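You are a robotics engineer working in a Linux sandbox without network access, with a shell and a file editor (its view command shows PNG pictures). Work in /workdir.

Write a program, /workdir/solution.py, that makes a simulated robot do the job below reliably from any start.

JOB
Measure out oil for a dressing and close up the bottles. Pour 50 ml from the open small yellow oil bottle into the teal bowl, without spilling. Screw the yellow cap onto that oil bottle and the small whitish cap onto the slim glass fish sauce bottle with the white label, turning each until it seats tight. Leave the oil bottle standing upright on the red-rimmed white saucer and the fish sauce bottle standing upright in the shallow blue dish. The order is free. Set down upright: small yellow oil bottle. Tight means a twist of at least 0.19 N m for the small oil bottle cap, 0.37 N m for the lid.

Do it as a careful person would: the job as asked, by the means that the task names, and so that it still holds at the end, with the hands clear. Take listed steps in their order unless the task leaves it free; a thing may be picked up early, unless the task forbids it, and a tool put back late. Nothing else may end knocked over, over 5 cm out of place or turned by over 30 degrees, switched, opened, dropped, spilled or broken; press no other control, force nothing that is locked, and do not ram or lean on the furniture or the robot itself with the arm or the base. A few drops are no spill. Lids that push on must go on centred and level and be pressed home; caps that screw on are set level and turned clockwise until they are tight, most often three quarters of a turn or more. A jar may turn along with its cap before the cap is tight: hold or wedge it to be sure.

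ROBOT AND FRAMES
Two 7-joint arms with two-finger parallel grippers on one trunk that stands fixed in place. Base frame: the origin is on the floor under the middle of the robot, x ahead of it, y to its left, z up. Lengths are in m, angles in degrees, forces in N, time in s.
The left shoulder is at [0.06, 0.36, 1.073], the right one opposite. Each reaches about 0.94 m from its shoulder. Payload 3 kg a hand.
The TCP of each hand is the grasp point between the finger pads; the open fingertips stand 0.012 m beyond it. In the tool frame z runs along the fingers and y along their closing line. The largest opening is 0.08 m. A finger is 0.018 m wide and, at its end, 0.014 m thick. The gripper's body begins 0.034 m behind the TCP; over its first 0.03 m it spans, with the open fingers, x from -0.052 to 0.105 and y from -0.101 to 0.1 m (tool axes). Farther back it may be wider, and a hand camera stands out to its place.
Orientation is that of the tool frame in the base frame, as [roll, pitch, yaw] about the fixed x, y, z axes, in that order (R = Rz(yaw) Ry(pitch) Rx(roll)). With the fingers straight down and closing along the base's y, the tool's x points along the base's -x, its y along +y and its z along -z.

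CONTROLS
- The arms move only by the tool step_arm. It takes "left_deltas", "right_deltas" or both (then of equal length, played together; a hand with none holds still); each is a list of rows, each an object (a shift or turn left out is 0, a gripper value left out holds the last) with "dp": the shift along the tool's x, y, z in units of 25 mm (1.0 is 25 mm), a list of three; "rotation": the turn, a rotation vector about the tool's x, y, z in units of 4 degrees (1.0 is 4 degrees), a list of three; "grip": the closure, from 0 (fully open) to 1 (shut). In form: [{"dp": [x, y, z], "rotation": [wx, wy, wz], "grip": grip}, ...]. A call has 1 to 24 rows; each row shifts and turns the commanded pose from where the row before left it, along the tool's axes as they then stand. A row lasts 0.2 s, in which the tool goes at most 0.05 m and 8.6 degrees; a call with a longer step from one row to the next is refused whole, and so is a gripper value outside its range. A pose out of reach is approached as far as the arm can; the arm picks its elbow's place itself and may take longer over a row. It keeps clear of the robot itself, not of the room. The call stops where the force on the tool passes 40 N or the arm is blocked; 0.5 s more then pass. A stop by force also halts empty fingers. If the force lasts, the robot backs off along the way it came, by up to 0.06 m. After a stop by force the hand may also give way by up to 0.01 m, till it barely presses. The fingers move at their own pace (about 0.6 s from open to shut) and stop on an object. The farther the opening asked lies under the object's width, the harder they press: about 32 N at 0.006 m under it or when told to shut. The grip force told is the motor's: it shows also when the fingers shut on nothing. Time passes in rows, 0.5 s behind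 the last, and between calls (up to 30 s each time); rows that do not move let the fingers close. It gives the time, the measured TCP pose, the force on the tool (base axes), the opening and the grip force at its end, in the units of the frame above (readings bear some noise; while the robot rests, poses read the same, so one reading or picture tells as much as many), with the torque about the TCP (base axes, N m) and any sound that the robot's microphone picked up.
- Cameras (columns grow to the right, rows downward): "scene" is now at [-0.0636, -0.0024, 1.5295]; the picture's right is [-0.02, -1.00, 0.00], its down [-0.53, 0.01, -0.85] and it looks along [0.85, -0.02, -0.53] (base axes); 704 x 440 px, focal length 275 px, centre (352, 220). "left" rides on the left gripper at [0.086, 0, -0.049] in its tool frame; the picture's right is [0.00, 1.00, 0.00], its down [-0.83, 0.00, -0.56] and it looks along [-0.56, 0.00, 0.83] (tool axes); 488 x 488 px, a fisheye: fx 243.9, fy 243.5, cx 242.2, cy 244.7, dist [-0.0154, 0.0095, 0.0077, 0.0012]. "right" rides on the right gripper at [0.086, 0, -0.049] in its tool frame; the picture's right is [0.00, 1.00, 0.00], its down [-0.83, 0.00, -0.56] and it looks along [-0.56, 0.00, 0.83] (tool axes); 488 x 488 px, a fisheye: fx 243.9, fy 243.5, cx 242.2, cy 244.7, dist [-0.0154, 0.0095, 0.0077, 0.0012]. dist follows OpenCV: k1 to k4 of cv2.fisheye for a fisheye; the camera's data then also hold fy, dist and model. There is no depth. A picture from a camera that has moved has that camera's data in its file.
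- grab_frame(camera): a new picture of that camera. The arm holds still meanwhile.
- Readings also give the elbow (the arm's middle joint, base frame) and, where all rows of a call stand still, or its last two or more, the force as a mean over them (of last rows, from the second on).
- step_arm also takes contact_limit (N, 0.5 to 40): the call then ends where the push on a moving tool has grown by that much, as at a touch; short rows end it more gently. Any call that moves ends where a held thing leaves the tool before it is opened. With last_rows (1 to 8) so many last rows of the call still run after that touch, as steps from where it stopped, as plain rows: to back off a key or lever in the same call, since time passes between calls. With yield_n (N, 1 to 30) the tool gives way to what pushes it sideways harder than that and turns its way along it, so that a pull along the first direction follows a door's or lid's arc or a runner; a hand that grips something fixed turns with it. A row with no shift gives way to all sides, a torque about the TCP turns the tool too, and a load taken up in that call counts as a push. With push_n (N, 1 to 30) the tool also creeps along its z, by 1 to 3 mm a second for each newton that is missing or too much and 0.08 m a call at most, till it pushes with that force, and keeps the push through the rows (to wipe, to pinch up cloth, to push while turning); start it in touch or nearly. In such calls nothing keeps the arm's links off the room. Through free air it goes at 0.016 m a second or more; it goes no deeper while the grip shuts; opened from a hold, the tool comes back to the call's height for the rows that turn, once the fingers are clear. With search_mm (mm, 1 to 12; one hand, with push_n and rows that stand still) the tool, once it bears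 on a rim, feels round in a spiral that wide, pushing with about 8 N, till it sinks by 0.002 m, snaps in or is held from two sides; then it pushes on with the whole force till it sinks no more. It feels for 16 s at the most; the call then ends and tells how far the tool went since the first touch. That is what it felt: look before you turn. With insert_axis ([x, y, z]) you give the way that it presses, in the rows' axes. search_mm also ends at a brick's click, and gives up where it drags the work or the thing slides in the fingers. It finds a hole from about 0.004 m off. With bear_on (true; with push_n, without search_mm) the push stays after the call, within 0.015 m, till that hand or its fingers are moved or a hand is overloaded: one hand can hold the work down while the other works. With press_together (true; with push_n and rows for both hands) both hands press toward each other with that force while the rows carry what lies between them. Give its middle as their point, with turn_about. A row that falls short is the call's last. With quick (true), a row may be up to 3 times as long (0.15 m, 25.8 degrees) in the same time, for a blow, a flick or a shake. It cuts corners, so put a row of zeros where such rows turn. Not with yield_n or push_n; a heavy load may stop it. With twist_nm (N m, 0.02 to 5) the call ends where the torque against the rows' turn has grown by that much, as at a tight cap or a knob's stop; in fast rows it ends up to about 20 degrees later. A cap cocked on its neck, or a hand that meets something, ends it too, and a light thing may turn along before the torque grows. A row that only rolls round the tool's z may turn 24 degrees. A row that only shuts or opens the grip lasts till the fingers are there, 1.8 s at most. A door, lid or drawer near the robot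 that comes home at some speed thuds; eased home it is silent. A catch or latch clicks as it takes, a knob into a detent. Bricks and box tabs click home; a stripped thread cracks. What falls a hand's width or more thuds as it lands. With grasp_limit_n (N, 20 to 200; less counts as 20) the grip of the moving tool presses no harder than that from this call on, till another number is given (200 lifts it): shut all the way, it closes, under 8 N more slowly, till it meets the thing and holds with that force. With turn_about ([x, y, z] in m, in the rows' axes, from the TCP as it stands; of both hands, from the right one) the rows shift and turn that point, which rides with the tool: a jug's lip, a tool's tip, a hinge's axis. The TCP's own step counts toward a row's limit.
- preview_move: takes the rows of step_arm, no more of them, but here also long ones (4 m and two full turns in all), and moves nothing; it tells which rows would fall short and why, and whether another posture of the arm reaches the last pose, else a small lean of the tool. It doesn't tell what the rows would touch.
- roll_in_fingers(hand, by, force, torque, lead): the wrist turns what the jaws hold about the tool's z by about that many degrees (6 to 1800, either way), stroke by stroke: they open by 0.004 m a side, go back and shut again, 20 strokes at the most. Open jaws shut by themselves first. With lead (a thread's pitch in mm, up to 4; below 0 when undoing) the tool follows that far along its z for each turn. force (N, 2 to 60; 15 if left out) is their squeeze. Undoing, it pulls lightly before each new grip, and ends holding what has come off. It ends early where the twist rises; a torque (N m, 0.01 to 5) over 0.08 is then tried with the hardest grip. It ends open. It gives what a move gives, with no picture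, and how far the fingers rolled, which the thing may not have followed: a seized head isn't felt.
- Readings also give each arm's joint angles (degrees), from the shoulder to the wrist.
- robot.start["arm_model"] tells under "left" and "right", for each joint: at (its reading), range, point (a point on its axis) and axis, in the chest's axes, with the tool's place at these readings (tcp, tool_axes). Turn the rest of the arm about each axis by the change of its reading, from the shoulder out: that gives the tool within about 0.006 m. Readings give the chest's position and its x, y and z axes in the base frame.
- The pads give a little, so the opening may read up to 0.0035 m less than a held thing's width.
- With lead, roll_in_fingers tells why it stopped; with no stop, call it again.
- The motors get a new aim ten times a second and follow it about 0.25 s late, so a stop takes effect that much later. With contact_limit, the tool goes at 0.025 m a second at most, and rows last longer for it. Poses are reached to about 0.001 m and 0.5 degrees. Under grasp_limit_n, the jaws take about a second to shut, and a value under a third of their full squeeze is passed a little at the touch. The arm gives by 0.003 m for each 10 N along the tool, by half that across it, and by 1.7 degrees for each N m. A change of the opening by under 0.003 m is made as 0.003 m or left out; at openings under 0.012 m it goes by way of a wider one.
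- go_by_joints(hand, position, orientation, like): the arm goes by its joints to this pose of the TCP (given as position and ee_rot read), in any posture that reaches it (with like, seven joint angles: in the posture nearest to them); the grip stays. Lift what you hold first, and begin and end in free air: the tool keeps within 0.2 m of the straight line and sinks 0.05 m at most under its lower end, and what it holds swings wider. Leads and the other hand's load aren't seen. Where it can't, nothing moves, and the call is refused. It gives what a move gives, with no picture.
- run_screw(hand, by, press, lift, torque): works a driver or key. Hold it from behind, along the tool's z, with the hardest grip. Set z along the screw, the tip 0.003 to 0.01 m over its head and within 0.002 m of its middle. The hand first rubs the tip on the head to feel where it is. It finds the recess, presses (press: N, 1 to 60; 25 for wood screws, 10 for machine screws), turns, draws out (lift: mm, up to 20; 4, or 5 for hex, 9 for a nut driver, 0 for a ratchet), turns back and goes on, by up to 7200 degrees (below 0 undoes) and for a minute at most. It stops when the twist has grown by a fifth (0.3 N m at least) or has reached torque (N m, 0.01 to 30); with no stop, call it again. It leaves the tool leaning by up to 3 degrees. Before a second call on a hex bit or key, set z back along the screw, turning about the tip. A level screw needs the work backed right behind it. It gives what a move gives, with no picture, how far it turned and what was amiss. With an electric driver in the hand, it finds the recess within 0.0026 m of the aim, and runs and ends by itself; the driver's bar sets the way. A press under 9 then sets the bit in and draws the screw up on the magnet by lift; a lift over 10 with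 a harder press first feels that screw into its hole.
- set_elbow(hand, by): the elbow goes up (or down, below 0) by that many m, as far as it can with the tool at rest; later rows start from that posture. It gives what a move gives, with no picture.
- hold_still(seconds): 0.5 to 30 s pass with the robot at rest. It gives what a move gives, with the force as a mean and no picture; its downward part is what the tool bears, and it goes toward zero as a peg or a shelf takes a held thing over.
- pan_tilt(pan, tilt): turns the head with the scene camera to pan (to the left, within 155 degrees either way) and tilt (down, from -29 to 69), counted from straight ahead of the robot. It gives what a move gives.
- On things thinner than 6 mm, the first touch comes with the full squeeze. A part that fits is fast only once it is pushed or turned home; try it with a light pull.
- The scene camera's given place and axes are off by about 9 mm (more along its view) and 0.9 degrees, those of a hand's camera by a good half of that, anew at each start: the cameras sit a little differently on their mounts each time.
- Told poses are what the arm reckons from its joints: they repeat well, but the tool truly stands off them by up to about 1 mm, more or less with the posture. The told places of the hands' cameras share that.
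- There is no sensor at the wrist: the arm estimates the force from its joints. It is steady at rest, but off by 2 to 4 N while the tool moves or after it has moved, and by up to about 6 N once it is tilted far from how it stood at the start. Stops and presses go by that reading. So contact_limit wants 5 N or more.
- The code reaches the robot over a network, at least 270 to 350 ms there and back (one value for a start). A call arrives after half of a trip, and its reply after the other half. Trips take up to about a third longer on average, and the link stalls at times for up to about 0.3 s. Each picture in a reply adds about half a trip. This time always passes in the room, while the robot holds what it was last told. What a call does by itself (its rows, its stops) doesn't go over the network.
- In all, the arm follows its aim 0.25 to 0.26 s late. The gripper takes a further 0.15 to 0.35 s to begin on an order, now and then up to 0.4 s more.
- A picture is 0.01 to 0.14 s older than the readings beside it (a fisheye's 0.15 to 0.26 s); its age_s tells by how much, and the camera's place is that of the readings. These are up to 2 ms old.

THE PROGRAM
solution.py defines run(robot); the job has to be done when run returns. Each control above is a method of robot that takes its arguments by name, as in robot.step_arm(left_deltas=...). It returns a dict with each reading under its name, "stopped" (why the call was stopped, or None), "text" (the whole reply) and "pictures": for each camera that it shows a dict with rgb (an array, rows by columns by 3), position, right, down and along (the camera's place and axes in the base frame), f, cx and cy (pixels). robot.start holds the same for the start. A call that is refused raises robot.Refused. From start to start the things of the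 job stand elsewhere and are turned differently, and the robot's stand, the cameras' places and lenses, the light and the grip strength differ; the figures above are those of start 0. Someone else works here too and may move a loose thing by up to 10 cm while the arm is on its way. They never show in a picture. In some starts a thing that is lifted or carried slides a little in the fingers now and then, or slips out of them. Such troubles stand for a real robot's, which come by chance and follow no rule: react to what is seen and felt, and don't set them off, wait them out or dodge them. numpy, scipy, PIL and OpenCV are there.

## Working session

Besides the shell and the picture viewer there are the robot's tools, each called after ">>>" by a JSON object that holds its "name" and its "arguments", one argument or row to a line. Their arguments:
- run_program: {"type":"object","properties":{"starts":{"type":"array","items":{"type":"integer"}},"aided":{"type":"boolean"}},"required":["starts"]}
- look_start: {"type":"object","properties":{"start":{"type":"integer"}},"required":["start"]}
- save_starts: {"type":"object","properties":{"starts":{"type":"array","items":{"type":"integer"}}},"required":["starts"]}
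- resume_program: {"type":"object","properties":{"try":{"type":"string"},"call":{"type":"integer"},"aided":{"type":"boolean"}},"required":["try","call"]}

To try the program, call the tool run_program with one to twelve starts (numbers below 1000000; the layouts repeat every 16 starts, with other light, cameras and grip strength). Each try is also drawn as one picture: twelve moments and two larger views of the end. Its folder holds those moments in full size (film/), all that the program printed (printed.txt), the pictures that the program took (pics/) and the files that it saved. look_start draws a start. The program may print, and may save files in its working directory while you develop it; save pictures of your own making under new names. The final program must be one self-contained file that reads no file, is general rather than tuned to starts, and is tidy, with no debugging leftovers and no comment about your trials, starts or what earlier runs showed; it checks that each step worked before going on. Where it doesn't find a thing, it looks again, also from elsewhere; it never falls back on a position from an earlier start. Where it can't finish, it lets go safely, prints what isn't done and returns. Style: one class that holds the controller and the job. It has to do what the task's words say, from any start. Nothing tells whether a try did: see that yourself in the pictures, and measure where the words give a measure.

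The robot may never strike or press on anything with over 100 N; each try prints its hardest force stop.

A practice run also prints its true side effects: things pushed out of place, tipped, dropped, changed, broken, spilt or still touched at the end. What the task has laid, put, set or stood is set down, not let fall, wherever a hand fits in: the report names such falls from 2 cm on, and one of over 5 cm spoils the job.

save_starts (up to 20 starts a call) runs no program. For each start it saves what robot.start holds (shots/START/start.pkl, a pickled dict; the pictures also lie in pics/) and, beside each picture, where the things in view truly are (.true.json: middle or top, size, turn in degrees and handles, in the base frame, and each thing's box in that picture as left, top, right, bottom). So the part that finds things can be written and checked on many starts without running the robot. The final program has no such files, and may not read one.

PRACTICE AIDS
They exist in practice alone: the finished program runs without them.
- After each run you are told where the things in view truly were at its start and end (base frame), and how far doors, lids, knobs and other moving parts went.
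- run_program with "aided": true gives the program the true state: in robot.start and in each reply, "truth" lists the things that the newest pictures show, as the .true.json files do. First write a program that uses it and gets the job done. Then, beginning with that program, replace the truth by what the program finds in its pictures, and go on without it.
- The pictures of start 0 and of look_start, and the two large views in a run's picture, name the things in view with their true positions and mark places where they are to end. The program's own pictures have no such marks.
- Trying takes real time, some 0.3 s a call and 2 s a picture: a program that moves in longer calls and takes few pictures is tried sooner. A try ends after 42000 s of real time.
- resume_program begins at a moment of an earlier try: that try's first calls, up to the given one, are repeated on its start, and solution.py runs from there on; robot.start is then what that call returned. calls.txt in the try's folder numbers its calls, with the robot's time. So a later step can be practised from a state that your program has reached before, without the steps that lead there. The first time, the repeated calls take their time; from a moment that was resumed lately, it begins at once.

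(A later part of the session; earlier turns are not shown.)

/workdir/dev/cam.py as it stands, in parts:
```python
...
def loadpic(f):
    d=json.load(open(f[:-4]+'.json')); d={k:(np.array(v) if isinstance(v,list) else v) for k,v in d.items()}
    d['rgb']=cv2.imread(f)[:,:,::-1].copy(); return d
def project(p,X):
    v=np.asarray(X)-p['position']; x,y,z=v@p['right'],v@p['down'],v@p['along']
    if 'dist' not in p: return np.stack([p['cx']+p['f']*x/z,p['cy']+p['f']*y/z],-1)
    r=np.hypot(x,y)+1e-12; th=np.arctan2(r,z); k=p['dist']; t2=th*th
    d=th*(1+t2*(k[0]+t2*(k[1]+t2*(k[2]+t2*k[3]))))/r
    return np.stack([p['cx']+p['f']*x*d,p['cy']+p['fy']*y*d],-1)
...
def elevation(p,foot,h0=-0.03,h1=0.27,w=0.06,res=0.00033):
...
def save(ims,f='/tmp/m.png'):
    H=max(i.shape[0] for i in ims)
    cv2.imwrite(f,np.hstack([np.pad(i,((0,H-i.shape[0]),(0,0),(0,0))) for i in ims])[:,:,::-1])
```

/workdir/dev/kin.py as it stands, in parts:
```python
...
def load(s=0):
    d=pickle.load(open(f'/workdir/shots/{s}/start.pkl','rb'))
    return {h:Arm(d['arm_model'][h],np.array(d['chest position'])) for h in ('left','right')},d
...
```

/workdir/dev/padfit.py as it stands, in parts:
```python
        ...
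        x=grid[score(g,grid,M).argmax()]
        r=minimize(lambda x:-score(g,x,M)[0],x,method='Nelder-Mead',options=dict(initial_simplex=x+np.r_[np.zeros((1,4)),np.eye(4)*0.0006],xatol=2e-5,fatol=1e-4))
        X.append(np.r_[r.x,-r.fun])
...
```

View /tmp/m.png

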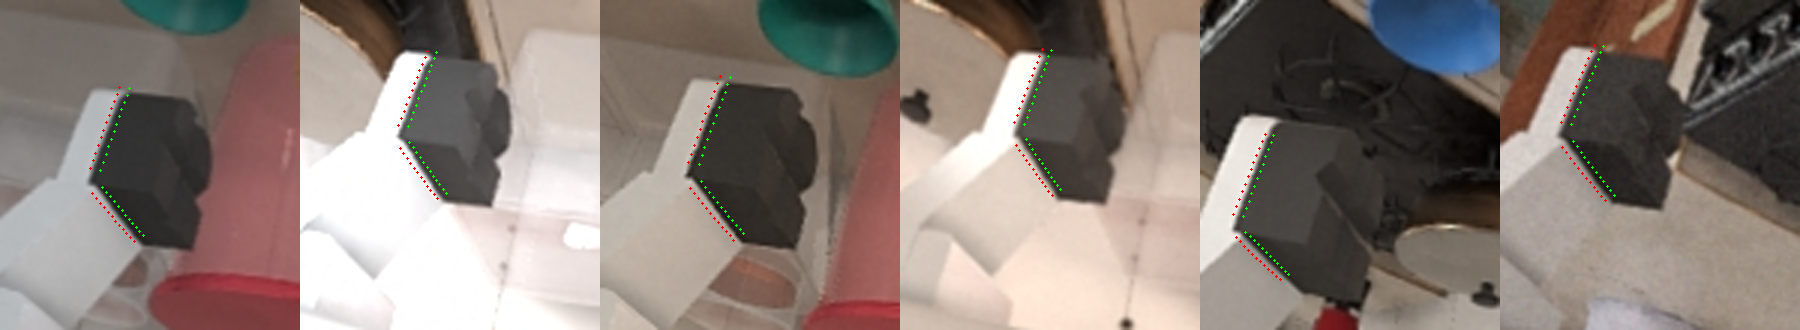

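```bash
mkdir -p /workdir/src && cd /workdir/src && cat > a_geom.py <<'EOF'
import warnings

import cv2
import numpy as np
from scipy.ndimage import map_coordinates
from scipy.optimize import least_squares, minimize
from scipy.spatial.transform import Rotation

UP = np.array([0.0, 0.0, 1.0])
HANDS = ("left", "right")
OTHER = {"left": "right", "right": "left"}
CAMERA_AT = np.array([0.086, 0.0, -0.049])       # hand camera, tool frame
CAMERA_AXES = np.array([[0.0, 1.0, 0.0], [-0.8269, 0.0, -0.5623], [-0.5623, 0.0, 0.8269]])


# ---------------------------------------------------------------- geometry

def turn(vector):
    """Rotation matrix of a rotation vector in degrees."""
    return Rotation.from_rotvec(vector, degrees=True).as_matrix()


def turn_between(a, b):
    """Rotation vector in degrees that leads from axes a to axes b, in a's axes."""
    return Rotation.from_matrix(a.T @ b).as_rotvec(degrees=True)


def towards(heading):
    """Level unit vector of a heading in degrees."""
    return np.array([np.cos(np.radians(heading)), np.sin(np.radians(heading)), 0.0])


def heading_of(vector):
    return float(np.degrees(np.arctan2(vector[1], vector[0])))


def unit(vector):
    return vector / np.linalg.norm(vector, axis=-1, keepdims=True)


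def gap(a, b):
    """Level distance between two places."""
    return float(np.hypot(a[0] - b[0], a[1] - b[1]))


def side_axes(heading):
    """Tool axes with level fingers along the heading and the camera on top."""
    return np.column_stack([UP, np.cross(towards(heading), UP), towards(heading)])


def down_axes(heading, lean=0.0):
    """Tool axes with the fingers down, leaning forward, and the camera facing the heading."""
    axes = np.column_stack([-towards(heading), towards(heading + 90), -UP])
    return axes @ turn([0.0, -lean, 0.0])


# ---------------------------------------------------------------- pictures

def project(pic, points):
    """Pixels (column, row) of points in a picture."""
    v = (np.asarray(points) - pic["position"]) @ pic["axes"].T
    x, y, z = v[..., 0], v[..., 1], v[..., 2]
    if "dist" in pic:
        r = np.hypot(x, y) + 1e-12
        angle = np.arctan2(r, z)
        k, a2 = pic["dist"], angle * angle
        scale = angle * (1 + a2 * (k[0] + a2 * (k[1] + a2 * (k[2] + a2 * k[3])))) / r
    else:
        scale = 1 / np.maximum(z, 1e-3)
    return np.stack([pic["cx"] + pic["f"] * x * scale, pic["cy"] + pic.get("fy", pic["f"]) * y * scale], -1)


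def sample(layer, pixels):
    """Values of a one-channel image at pixels; 0 outside."""
    return map_coordinates(layer, [pixels[..., 1], pixels[..., 0]], order=1)


def in_tool_frame(raw, offset=np.zeros(3)):
    """A hand camera's picture with its place given in the tool frame."""
    return dict(raw, position=CAMERA_AT + offset, axes=CAMERA_AXES)


def camera_offset(raw, opening):
    """How far a hand camera sits off its nominal place, from the edges of the black finger pads.

    Returns the offset in the tool frame and the contrast found along those edges.
    """
    pic = in_tool_frame(raw)
    light = cv2.GaussianBlur(np.log(raw["rgb"].mean(2) + 10), (0, 0), 0.8)
    run = np.linspace(0.002, 0.015, 12)[:, None]
    corner = np.array([0.009, opening / 2 + 0.0092, -0.006])
    edges = np.vstack([corner + run * [0, 0.01, 1], corner + run * [-1, -0.045, 0]])
    outward = np.repeat([[0, 0.0008, 0], [0, 0.0006, -0.0006]], len(run), 0)
    edges, outward = (np.vstack([a, a * [1, -1, 1]]) for a in (edges, outward))

    def contrast(shifts):
        shifts = np.atleast_2d(shifts)[:, None]
        points = edges - shifts[..., :3] + np.cross(shifts[..., 3:] * 10 * CAMERA_AXES[2], edges)
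        step = sample(light, project(pic, points + outward)) - sample(light, project(pic, points - outward))
        return step.mean(1)

    span = np.arange(-0.014, 0.0141, 0.001)
    grid = np.stack(np.meshgrid(span, span, span, [0.0]), -1).reshape(-1, 4)
    best = descend(lambda x: -contrast(x)[0], grid[contrast(grid).argmax()], 0.0006)
    return best[:3], float(contrast(best)[0])


def descend(cost, start, step):
    """Local minimum of a cost near start."""
    start = np.asarray(start, float)
    simplex = start + np.vstack([np.zeros(len(start)), np.diag(np.broadcast_to(step, start.shape))])
    options = dict(initial_simplex=simplex, xatol=2e-5, fatol=1e-4)
    return minimize(cost, start, method="Nelder-Mead", options=options).x


def placed(raw, offset=None):
    """A picture with its axes as a matrix and its place corrected by a tool-frame offset."""
    axes = Rotation.from_matrix(np.array([raw["right"], raw["down"], raw["along"]])).as_matrix()
    position = np.array(raw["position"], float)
    if offset is not None:
        position += axes.T @ CAMERA_AXES @ offset
    return dict(raw, position=position, axes=axes)
EOF
cd /workdir/dev && cat > common.py <<'EOF'
import sys,glob,json,pickle,re,numpy as np,cv2
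np.set_printoptions(precision=4,suppress=True,linewidth=200)
src=''.join(open(f).read()+'\n\n' for f in sorted(glob.glob('/workdir/src/[a-z]_*.py')))
exec(compile(src,'/tmp/all_src.py','exec')); open('/tmp/all_src.py','w').write(src)
from cam import loadpic,save
def shot(s):
    d=pickle.load(open(f'/workdir/shots/{s}/start.pkl','rb'))
    T={}
    for c in ('scene','left','right'):
        for t in json.load(open(f'/workdir/shots/{s}/pics/000_{c}.true.json'))['things']: T[t['name']]=t
    return d,T
def grid_show(ims,cols,f='/tmp/m.png'):
    H=max(i.shape[0] for i in ims);W=max(i.shape[1] for i in ims)
    out=np.zeros(((len(ims)+cols-1)//cols*H,cols*W,3),np.uint8)
    for k,i in enumerate(ims):
        if i.ndim==2: i=np.dstack([i]*3)
        out[k//cols*H:k//cols*H+i.shape[0],k%cols*W:k%cols*W+i.shape[1]]=i
    cv2.imwrite(f,out[:,:,::-1])
EOF
cat > t2.py <<'EOF'
from common import *
ims=[]
for s in (2,10,11,13):
    d,T=shot(s); c=np.array(T['cheese bowl']['centre'])
    xx,yy=np.meshgrid(np.arange(c[0]+0.2,c[0]-0.42,-0.002),np.arange(c[1]+0.65,c[1]-0.5,-0.002),indexing='ij')
    X=np.stack([xx,yy,xx*0+0.92],-1)
    for h in ('left','right','scene'):
        raw=d['pictures'][h]; off=None
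        if h!='scene': off,q=camera_offset(raw,0.08); print(s,h,off,q)
        uv=project(placed(raw,off),X).astype(np.float32)
        ims.append(cv2.remap(raw['rgb'],uv[...,0],uv[...,1],cv2.INTER_CUBIC))
grid_show(ims,3)
EOF
python3 t2.py
```

```text
2 left [-0.0013 -0.0011  0.0047] 1.0770076873672723
2 right [-0.0063  0.0056  0.0049] 1.1199157483526394
10 left [-0.0088 -0.0017  0.015 ] 1.0424920411785088
10 right [-0.0024  0.0041 -0.0013] 1.090669452008608
11 left [ 0.0097 -0.0035 -0.0093] 1.0190565353082714
11 right [ 0.0044  0.0034 -0.0047] 1.0473324467851823
13 left [0.0007 0.0019 0.003 ] 1.1202827313109847
13 right [ 0.0016 -0.0041 -0.0036] 0.9912654533175062
```

View /tmp/m.png

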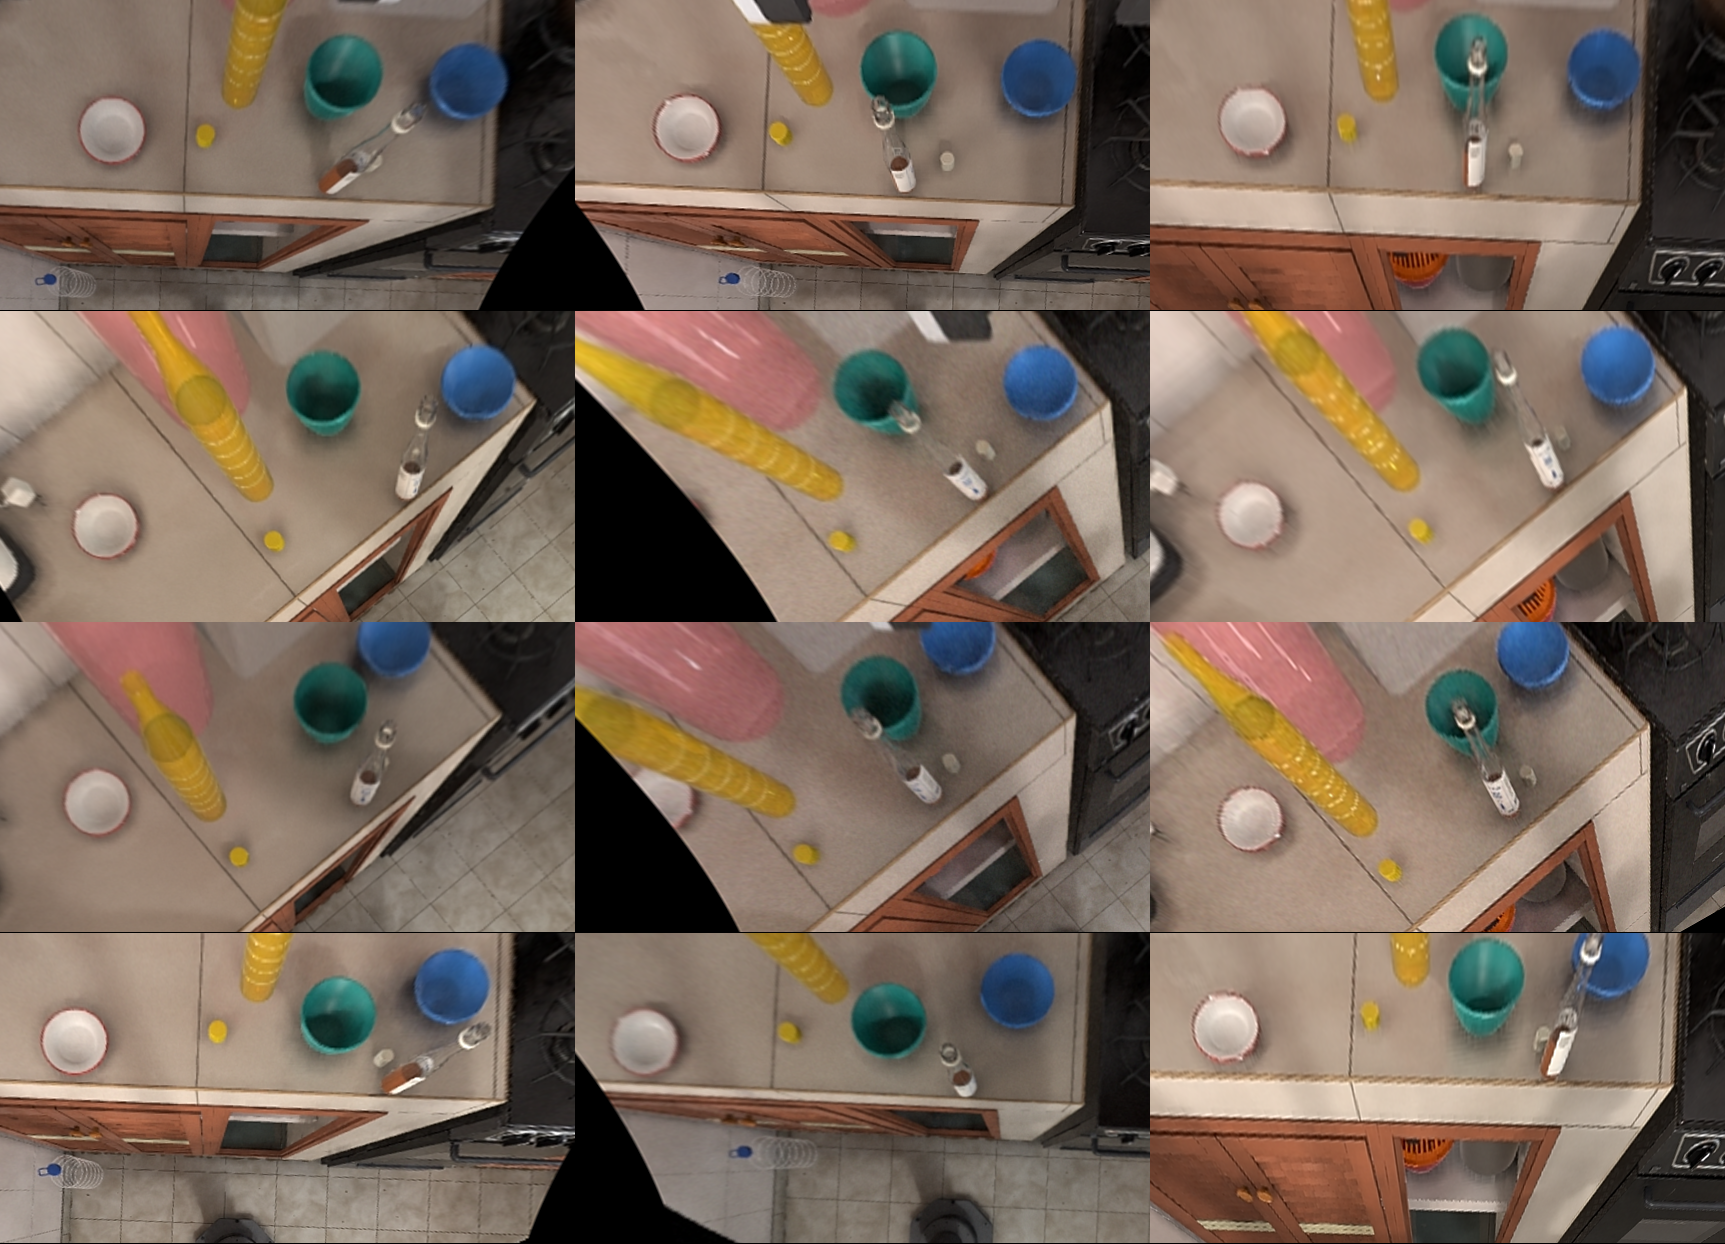

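```bash
cd /workdir/src && cat > b_fit.py <<'EOF'
def yellowness(rgb):
    r, g, b = np.moveaxis(rgb.astype(np.float32), 2, 0)
    return (np.minimum(r, g) - b) / (np.maximum(r, g) + 8)


def flanks(profile, foot, axis, eye, heights):
    """Points and outward normals on the two side outlines of a turned shape as seen from eye."""
    radius = np.interp(heights, *profile)
    slope = (np.interp(heights + 0.001, *profile) - np.interp(heights - 0.001, *profile)) / 0.002
    rise = (eye - foot) @ axis
    out = eye - foot - rise * axis
    far = np.linalg.norm(out)
    cos = np.clip((radius + slope * (rise - heights)) / far, -0.98, 0.98)[:, None]
    across = np.sqrt(1 - cos ** 2) * np.cross(axis, out / far)
    radial = np.vstack([cos * out / far + across, cos * out / far - across])
    heights, radius, slope = (np.tile(a, 2)[:, None] for a in (heights, radius, slope))
    return foot + heights * axis + radius * radial, unit(radial - slope * axis)


def ring(centre, radius, angles):
    """Points and outward normals on a level circle, at angles in degrees."""
    radial = np.column_stack([np.cos(np.radians(angles)), np.sin(np.radians(angles)), 0 * angles])
    return centre + radius * radial, radial


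def fit_outline(pic, layer, outline, start, reach, floor):
    """Fits outline(x) -> (points, normals) to the places where a layer drops off outward.

    Edges are sought within the given reaches in pixels, one after the other; a drop below floor
    is no edge. Returns x and the share of the outline that lies on an edge.
    """
    start = np.asarray(start, float)
    x, share = start, 0.0
    for pixels in reach:
        points, normals = outline(x)
        at = project(pic, points)
        way = unit(project(pic, points + 0.0003 * normals) - at)
        steps = np.arange(-pixels - 1.5, pixels + 1.6, 0.25)
        values = sample(layer, at[:, None] + steps[:, None] * way[:, None])
        drop = values[:, :-12] - values[:, 12:]
        steps = steps[6:-6]
        peak = np.argmax(drop * (1 - 0.3 * (steps / pixels) ** 2), 1)
        height = drop[np.arange(len(peak)), peak]
        weight = np.clip(drop - 0.6 * height[:, None], 1e-9, None) * (abs(steps - steps[peak, None]) <= 2)
        edge = at + way * ((weight @ steps) / weight.sum(1))[:, None]
        seen = height > floor
        if seen.sum() < 2 * len(x) + 2:
            return x, 0.0

        def misfit(v):
            off = ((project(pic, outline(v)[0]) - edge) * way).sum(1)
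            return np.r_[off[seen], (v - start) * 5]

        result = least_squares(misfit, x, loss="cauchy", f_scale=max(0.6, pixels / 5), x_scale=0.001)
        x, share = result.x, np.sum(abs(result.fun[:seen.sum()]) < 1.5) / len(seen)
    return x, share
EOF
cd /workdir/dev && cat > t3.py <<'EOF'
from common import *
from cam import elevation
d,T=shot(0)
off={h:camera_offset(d['pictures'][h],0.08)[0] for h in HANDS}; print(off)
D='../runs/003_start0/pics/'
for f in ('002_left','004_left','007_left','010_left','013_left'): print(f,camera_offset(loadpic(D+f+'.png'),0.08))
PROF=(np.array([0,0.005,0.17,0.22,0.246]),np.array([0.031,0.035,0.035,0.0135,0.0135]))
import matplotlib
EOF
python3 t3.py 2>&1 | tail -8
cat > t3.py <<'EOF'
from common import *
d,T=shot(0)
off={h:camera_offset(d['pictures'][h],0.08)[0] for h in HANDS}
PROF=(np.array([0,0.005,0.17,0.22,0.246]),np.array([0.031,0.035,0.035,0.0135,0.0135]))
ims=[]
for f in ('003_start0/pics/002_left','003_start0/pics/004_left','003_start0/pics/007_left','004_start0/pics/004_left','004_start0/pics/010_left'):
    p=placed(loadpic('../runs/'+f+'.png'),off['left']); Y=yellowness(p['rgb'])
    hs=np.arange(0.01,0.15,0.004)
    x,sh=fit_outline(p,Y,lambda x:flanks(PROF,np.r_[x,0.92],UP,p['position'],hs),[0.784,0.139],(12,5,3),0.15)
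    print(f,x,sh)
    foot=np.array([0.784,0.139,0.92])
    hs=np.arange(0.25,-0.004,-0.0003); P,N=flanks(PROF,foot,UP,p['position'],np.clip(hs,0.001,0.245)); P[:,2]=0.92+np.tile(hs,2)
    N[:,2]=0; N=unit(N)
    t=np.arange(-0.007,0.007,0.0001)
    X=P[:,None]+t[:,None]*N[:,None]; uv=project(p,X).astype(np.float32)
    im=cv2.remap(p['rgb'],uv[...,0],uv[...,1],cv2.INTER_CUBIC); im[::4,70]=255
    im=np.hstack([im[:len(hs),::-1],im[len(hs):]]).copy()
    for h in range(0,25):
        y=int((0.25-h/100)/0.0003); cv2.putText(im,'-%d'%h,(125,y+4),0,0.35,(0,0,255),1)
    ims.append(im)
save(ims)
EOF
python3 t3.py
```

```text
004_left (array([ 0.0014, -0.0003,  0.0026]), 1.0015527582044006)
007_left (array([ 0.0014, -0.0003,  0.0027]), 0.9896022478222063)
010_left (array([ 0.0014, -0.0003,  0.0026]), 1.060069011831894)
013_left (array([ 0.0014, -0.0003,  0.0026]), 1.062482775528739)
Traceback (most recent call last):
  File "/workdir/dev/t3.py", line 8, in <module>
    import matplotlib
ModuleNotFoundError: No module named 'matplotlib'
003_start0/pics/002_left [0.7818 0.1387] 0.9571428571428572
003_start0/pics/004_left [0.7791 0.1392] 1.0
003_start0/pics/007_left [0.7809 0.1387] 0.8571428571428571
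004_start0/pics/004_left [0.7827 0.1432] 0.9571428571428572
004_start0/pics/010_left [0.7835 0.1411] 0.6428571428571429
```

View /tmp/m.png

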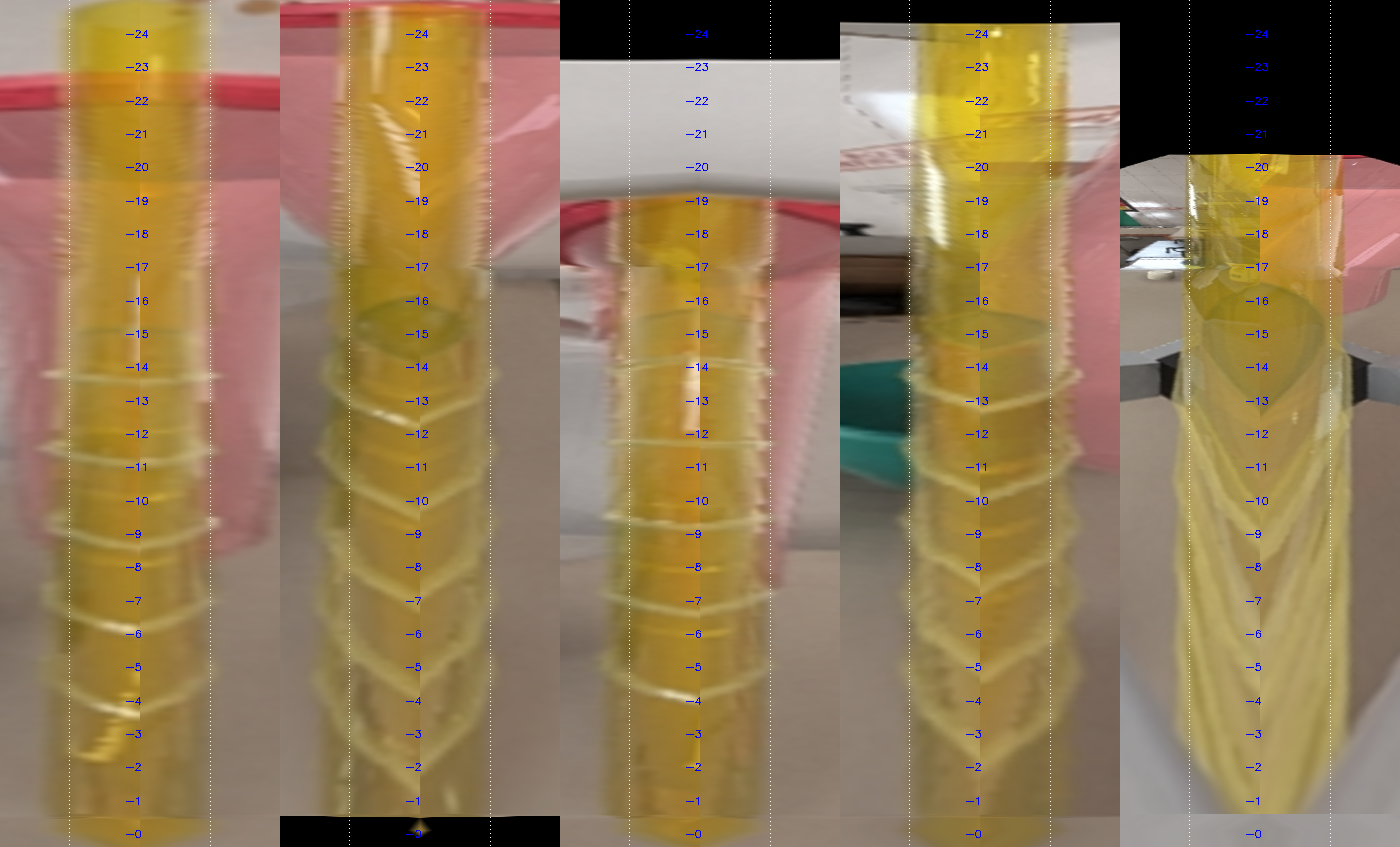

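```bash
cd /workdir/dev && cat > t4.py <<'EOF'
from common import *
d,T=shot(0)
off={h:camera_offset(d['pictures'][h],0.08)[0] for h in HANDS}
PROF=(np.array([0,0.005,0.17,0.22,0.246]),np.array([0.031,0.0355,0.0355,0.0137,0.0137]))
ims=[]
for f in ('004_start0/pics/010_left','005_start0/pics/020_left','005_start0/pics/078_left','005_start0/pics/081_left','005_start0/pics/067_left'):
    raw=loadpic('../runs/'+f+'.png'); p=in_tool_frame(raw,off['left']); Y=cv2.GaussianBlur(yellowness(p['rgb']),(0,0),0.7)
    hs=np.r_[np.arange(0.145,0.168,0.001),np.arange(0.172,0.215,0.001),np.arange(0.06,0.125,0.004)]
    def pose(x):
        a=unit(np.array([1,x[3]*10,x[4]*10])); return np.array([0,x[1],x[2]])+(x[0]-0.1)*a,a
    def out(x):
        ft,a=pose(x); return flanks(PROF,ft,a,p['position'],hs)
    x,sh=fit_outline(p,Y,out,[0,0,0.004,0,0],(20,10,5,3,3),0.08)
    print(f,x*1000,sh)
    im=p['rgb'].copy()
    for u,v in project(p,out(x)[0]): cv2.circle(im,(int(u+.5),int(v+.5)),1,(255,0,0),-1)
    ft,a=pose(x); e1=unit(np.cross(a,[0,1,0])); e2=np.cross(e1,a)
    ph=np.radians(np.arange(-180,180,360/488)); hh=np.arange(0.165,0.135,-0.00015)
    X=ft+hh[:,None,None]*a+0.033*(np.cos(ph)[:,None]*e1+np.sin(ph)[:,None]*e2)
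    uv=project(p,X).astype(np.float32); un=cv2.remap(p['rgb'],uv[...,0],uv[...,1],cv2.INTER_CUBIC)
    un=np.clip((un.astype(float)-[80,60,0])*2.2,0,255).astype(np.uint8)
    for h in range(135,165,5): cv2.putText(un,'-%d'%h,(0,int((0.165-h/1000)/0.00015)+4),0,0.35,(255,255,255),1)
    ims.append(np.vstack([im,un]))
save(ims[:4])
EOF
python3 t4.py
```

```text
004_start0/pics/010_left [ 2.8794 -0.2094  1.9613  0.025   0.9049] 0.8470588235294118
005_start0/pics/020_left [ 0.1031  1.9695  6.4703 -1.8958 -1.7097] 0.6705882352941176
005_start0/pics/078_left [1.3097 0.3422 4.8031 0.6718 0.8665] 0.6764705882352942
005_start0/pics/081_left [0.9124 0.333  4.7549 0.7621 0.9706] 0.6705882352941176
005_start0/pics/067_left [1.3163 0.3658 4.8391 0.8319 0.8561] 0.5529411764705883
```

View /tmp/m.png

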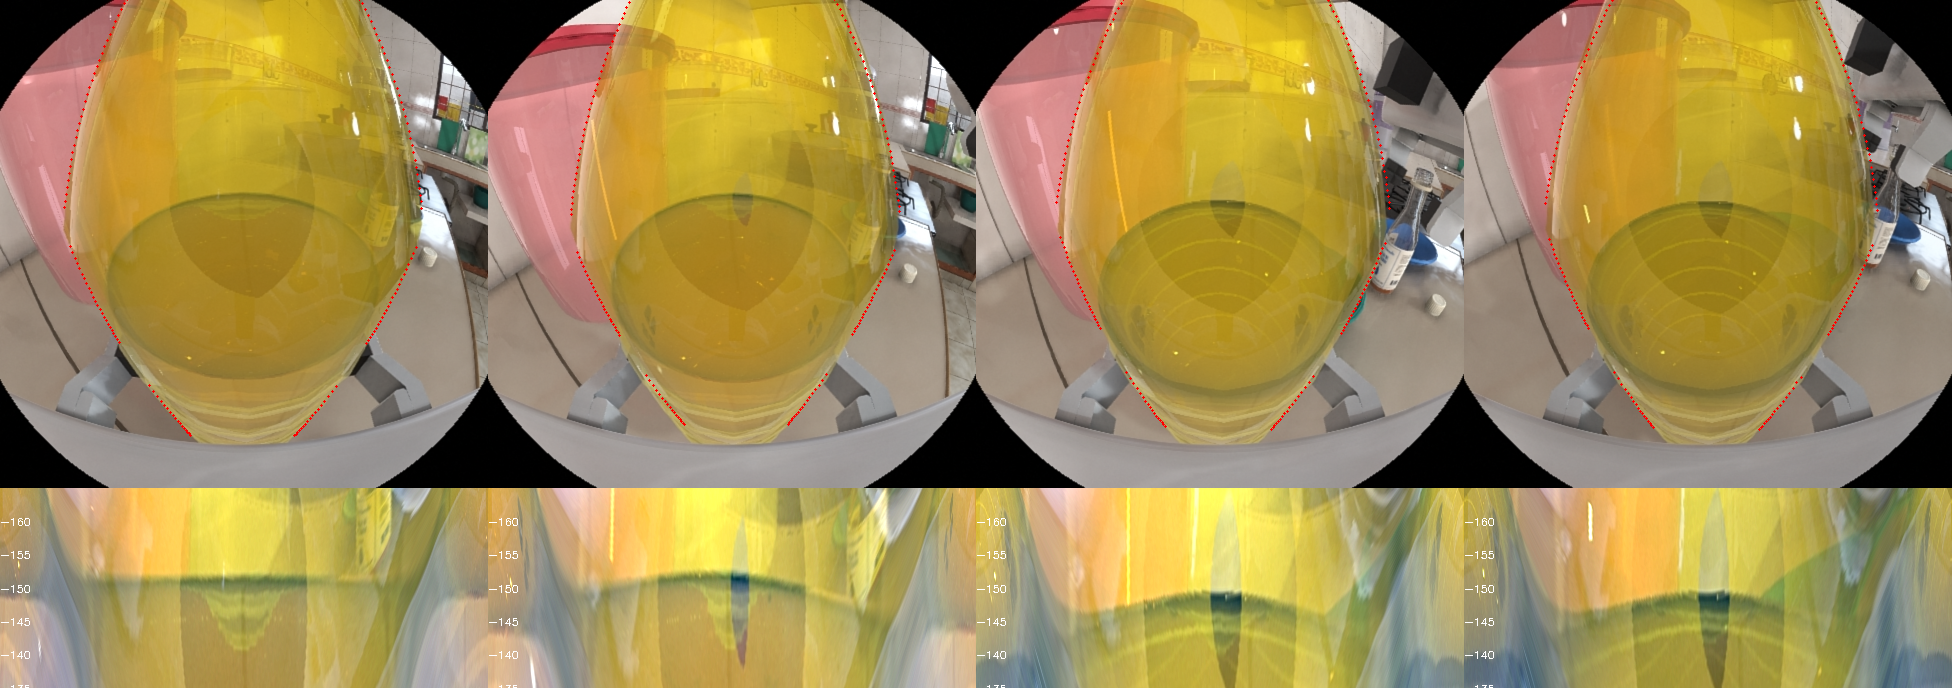

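```bash
cd /workdir/dev && cat > t5.py <<'EOF'
from common import *
from cam import elevation
ims=[]
for s in list(range(0,33))+[48,64,80]:
    d,T=shot(s); c=T['small oil bottle']['centre']
    raw=d['pictures']['scene']
    ims.append(elevation(raw,[c[0],c[1],0.92],h0=0.06,h1=0.26,w=0.05,res=0.001))
grid_show(ims,18)
d,T=shot(0)
off=camera_offset(d['pictures']['left'],0.08)[0]
PROF=(np.array([0,0.005,0.17,0.22,0.246]),np.array([0.031,0.0355,0.0355,0.0137,0.0137]))
for f in ('003_start0/pics/004_left','003_start0/pics/013_left','004_start0/pics/004_left','004_start0/pics/010_left'):
    p=placed(loadpic('../runs/'+f+'.png'),off); L=np.log(p['rgb'][...,0]+8.)
    Y=cv2.GaussianBlur(yellowness(p['rgb']),(0,0),0.7)
    hs=np.r_[np.arange(0.145,0.168,0.001),np.arange(0.172,0.215,0.002),np.arange(0.02,0.125,0.004)]
    xy,sh=fit_outline(p,Y,lambda x:flanks(PROF,np.r_[x,0.92],UP,p['position'],hs),[0.784,0.139],(12,5,3),0.08)
    x,sh2=fit_outline(p,-L,lambda x:ring(np.r_[xy,0.92+x[0]],x[1],np.arange(0,360,4.)),[0.152,0.033],(5,3,2),0.03)
    print(f,xy,sh,x,sh2)
EOF
python3 t5.py
```

```text
003_start0/pics/004_left [0.7833 0.138 ] 0.9041095890410958 [0.1521 0.0337] 0.9777777777777777
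003_start0/pics/013_left [0.7824 0.1383] 0.9794520547945206 [0.1532 0.0337] 0.9555555555555556
004_start0/pics/004_left [0.784  0.1407] 0.8356164383561644 [0.1524 0.0341] 0.7888888888888889
004_start0/pics/010_left [0.7841 0.1399] 0.7397260273972602 [0.1517 0.0337] 0.9111111111111111
```

View /tmp/m.png

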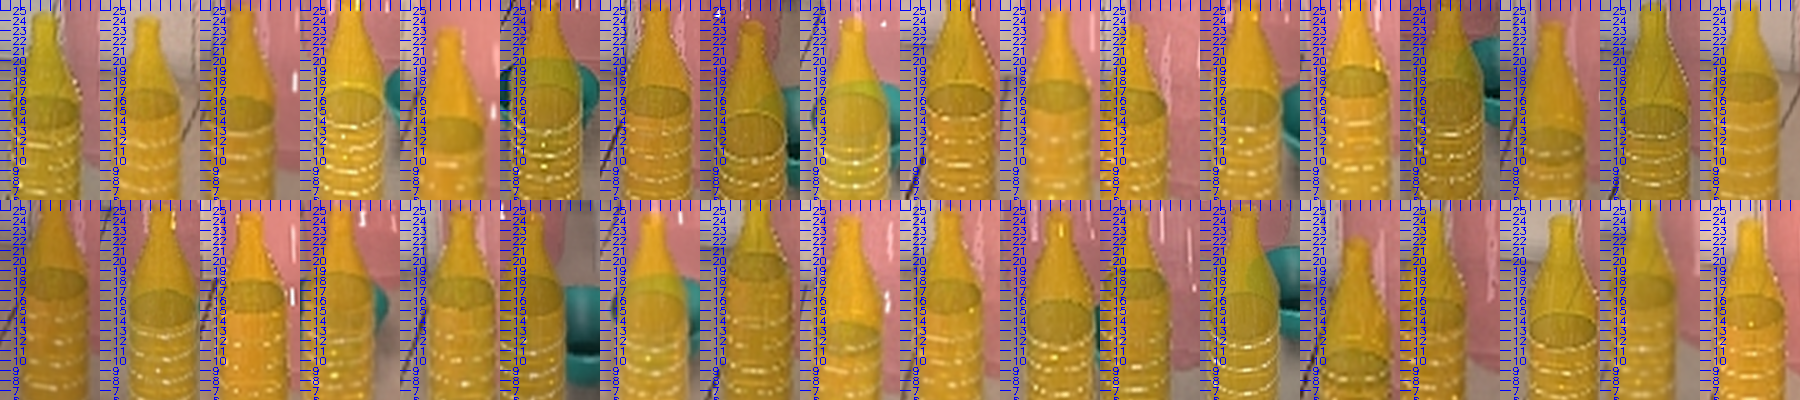

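```bash
cd /workdir/dev && cat > t6.py <<'EOF'
from common import *
d,T=shot(0)
off=camera_offset(d['pictures']['right'],0.08)[0]
p=placed(loadpic('../runs/004_start0/pics/009_right.png'),off)
P=np.array([0.782, 0.1425, 1.0183]); R=side_axes(-60)
print(R.T@(p['position']-P))
ims=[]
for y in (0.0,):
    xx,zz=np.meshgrid(np.arange(0.16,-0.11,-0.0004),np.arange(-0.33,0.05,0.0004),indexing='ij')
    X=P+np.stack([xx,xx*0+y,zz],-1)@R.T
    uv=project(p,X).astype(np.float32); im=cv2.remap(p['rgb'],uv[...,0],uv[...,1],cv2.INTER_CUBIC)
    for x in np.arange(-0.1,0.16,0.02):
        v=int((0.16-x)/0.0004); im[v,::6]=(0,0,255); cv2.putText(im,'%d'%round(x*100),(0,v),0,0.4,(0,0,255),1)
    for z in np.arange(-0.32,0.05,0.02):
        u=int((z+0.33)/0.0004); im[::6,u]=(0,0,255); cv2.putText(im,'%d'%round(z*100),(u,10),0,0.35,(0,0,255),1)
    ims.append(im)
ims.append(cv2.resize(cv2.imread('../runs/004_start0/film/02_18s.png')[:,:,::-1],None,fx=1,fy=1))
save(ims)
EOF
python3 t6.py
```

```text
[0.1072 0.2658 0.0248]
```

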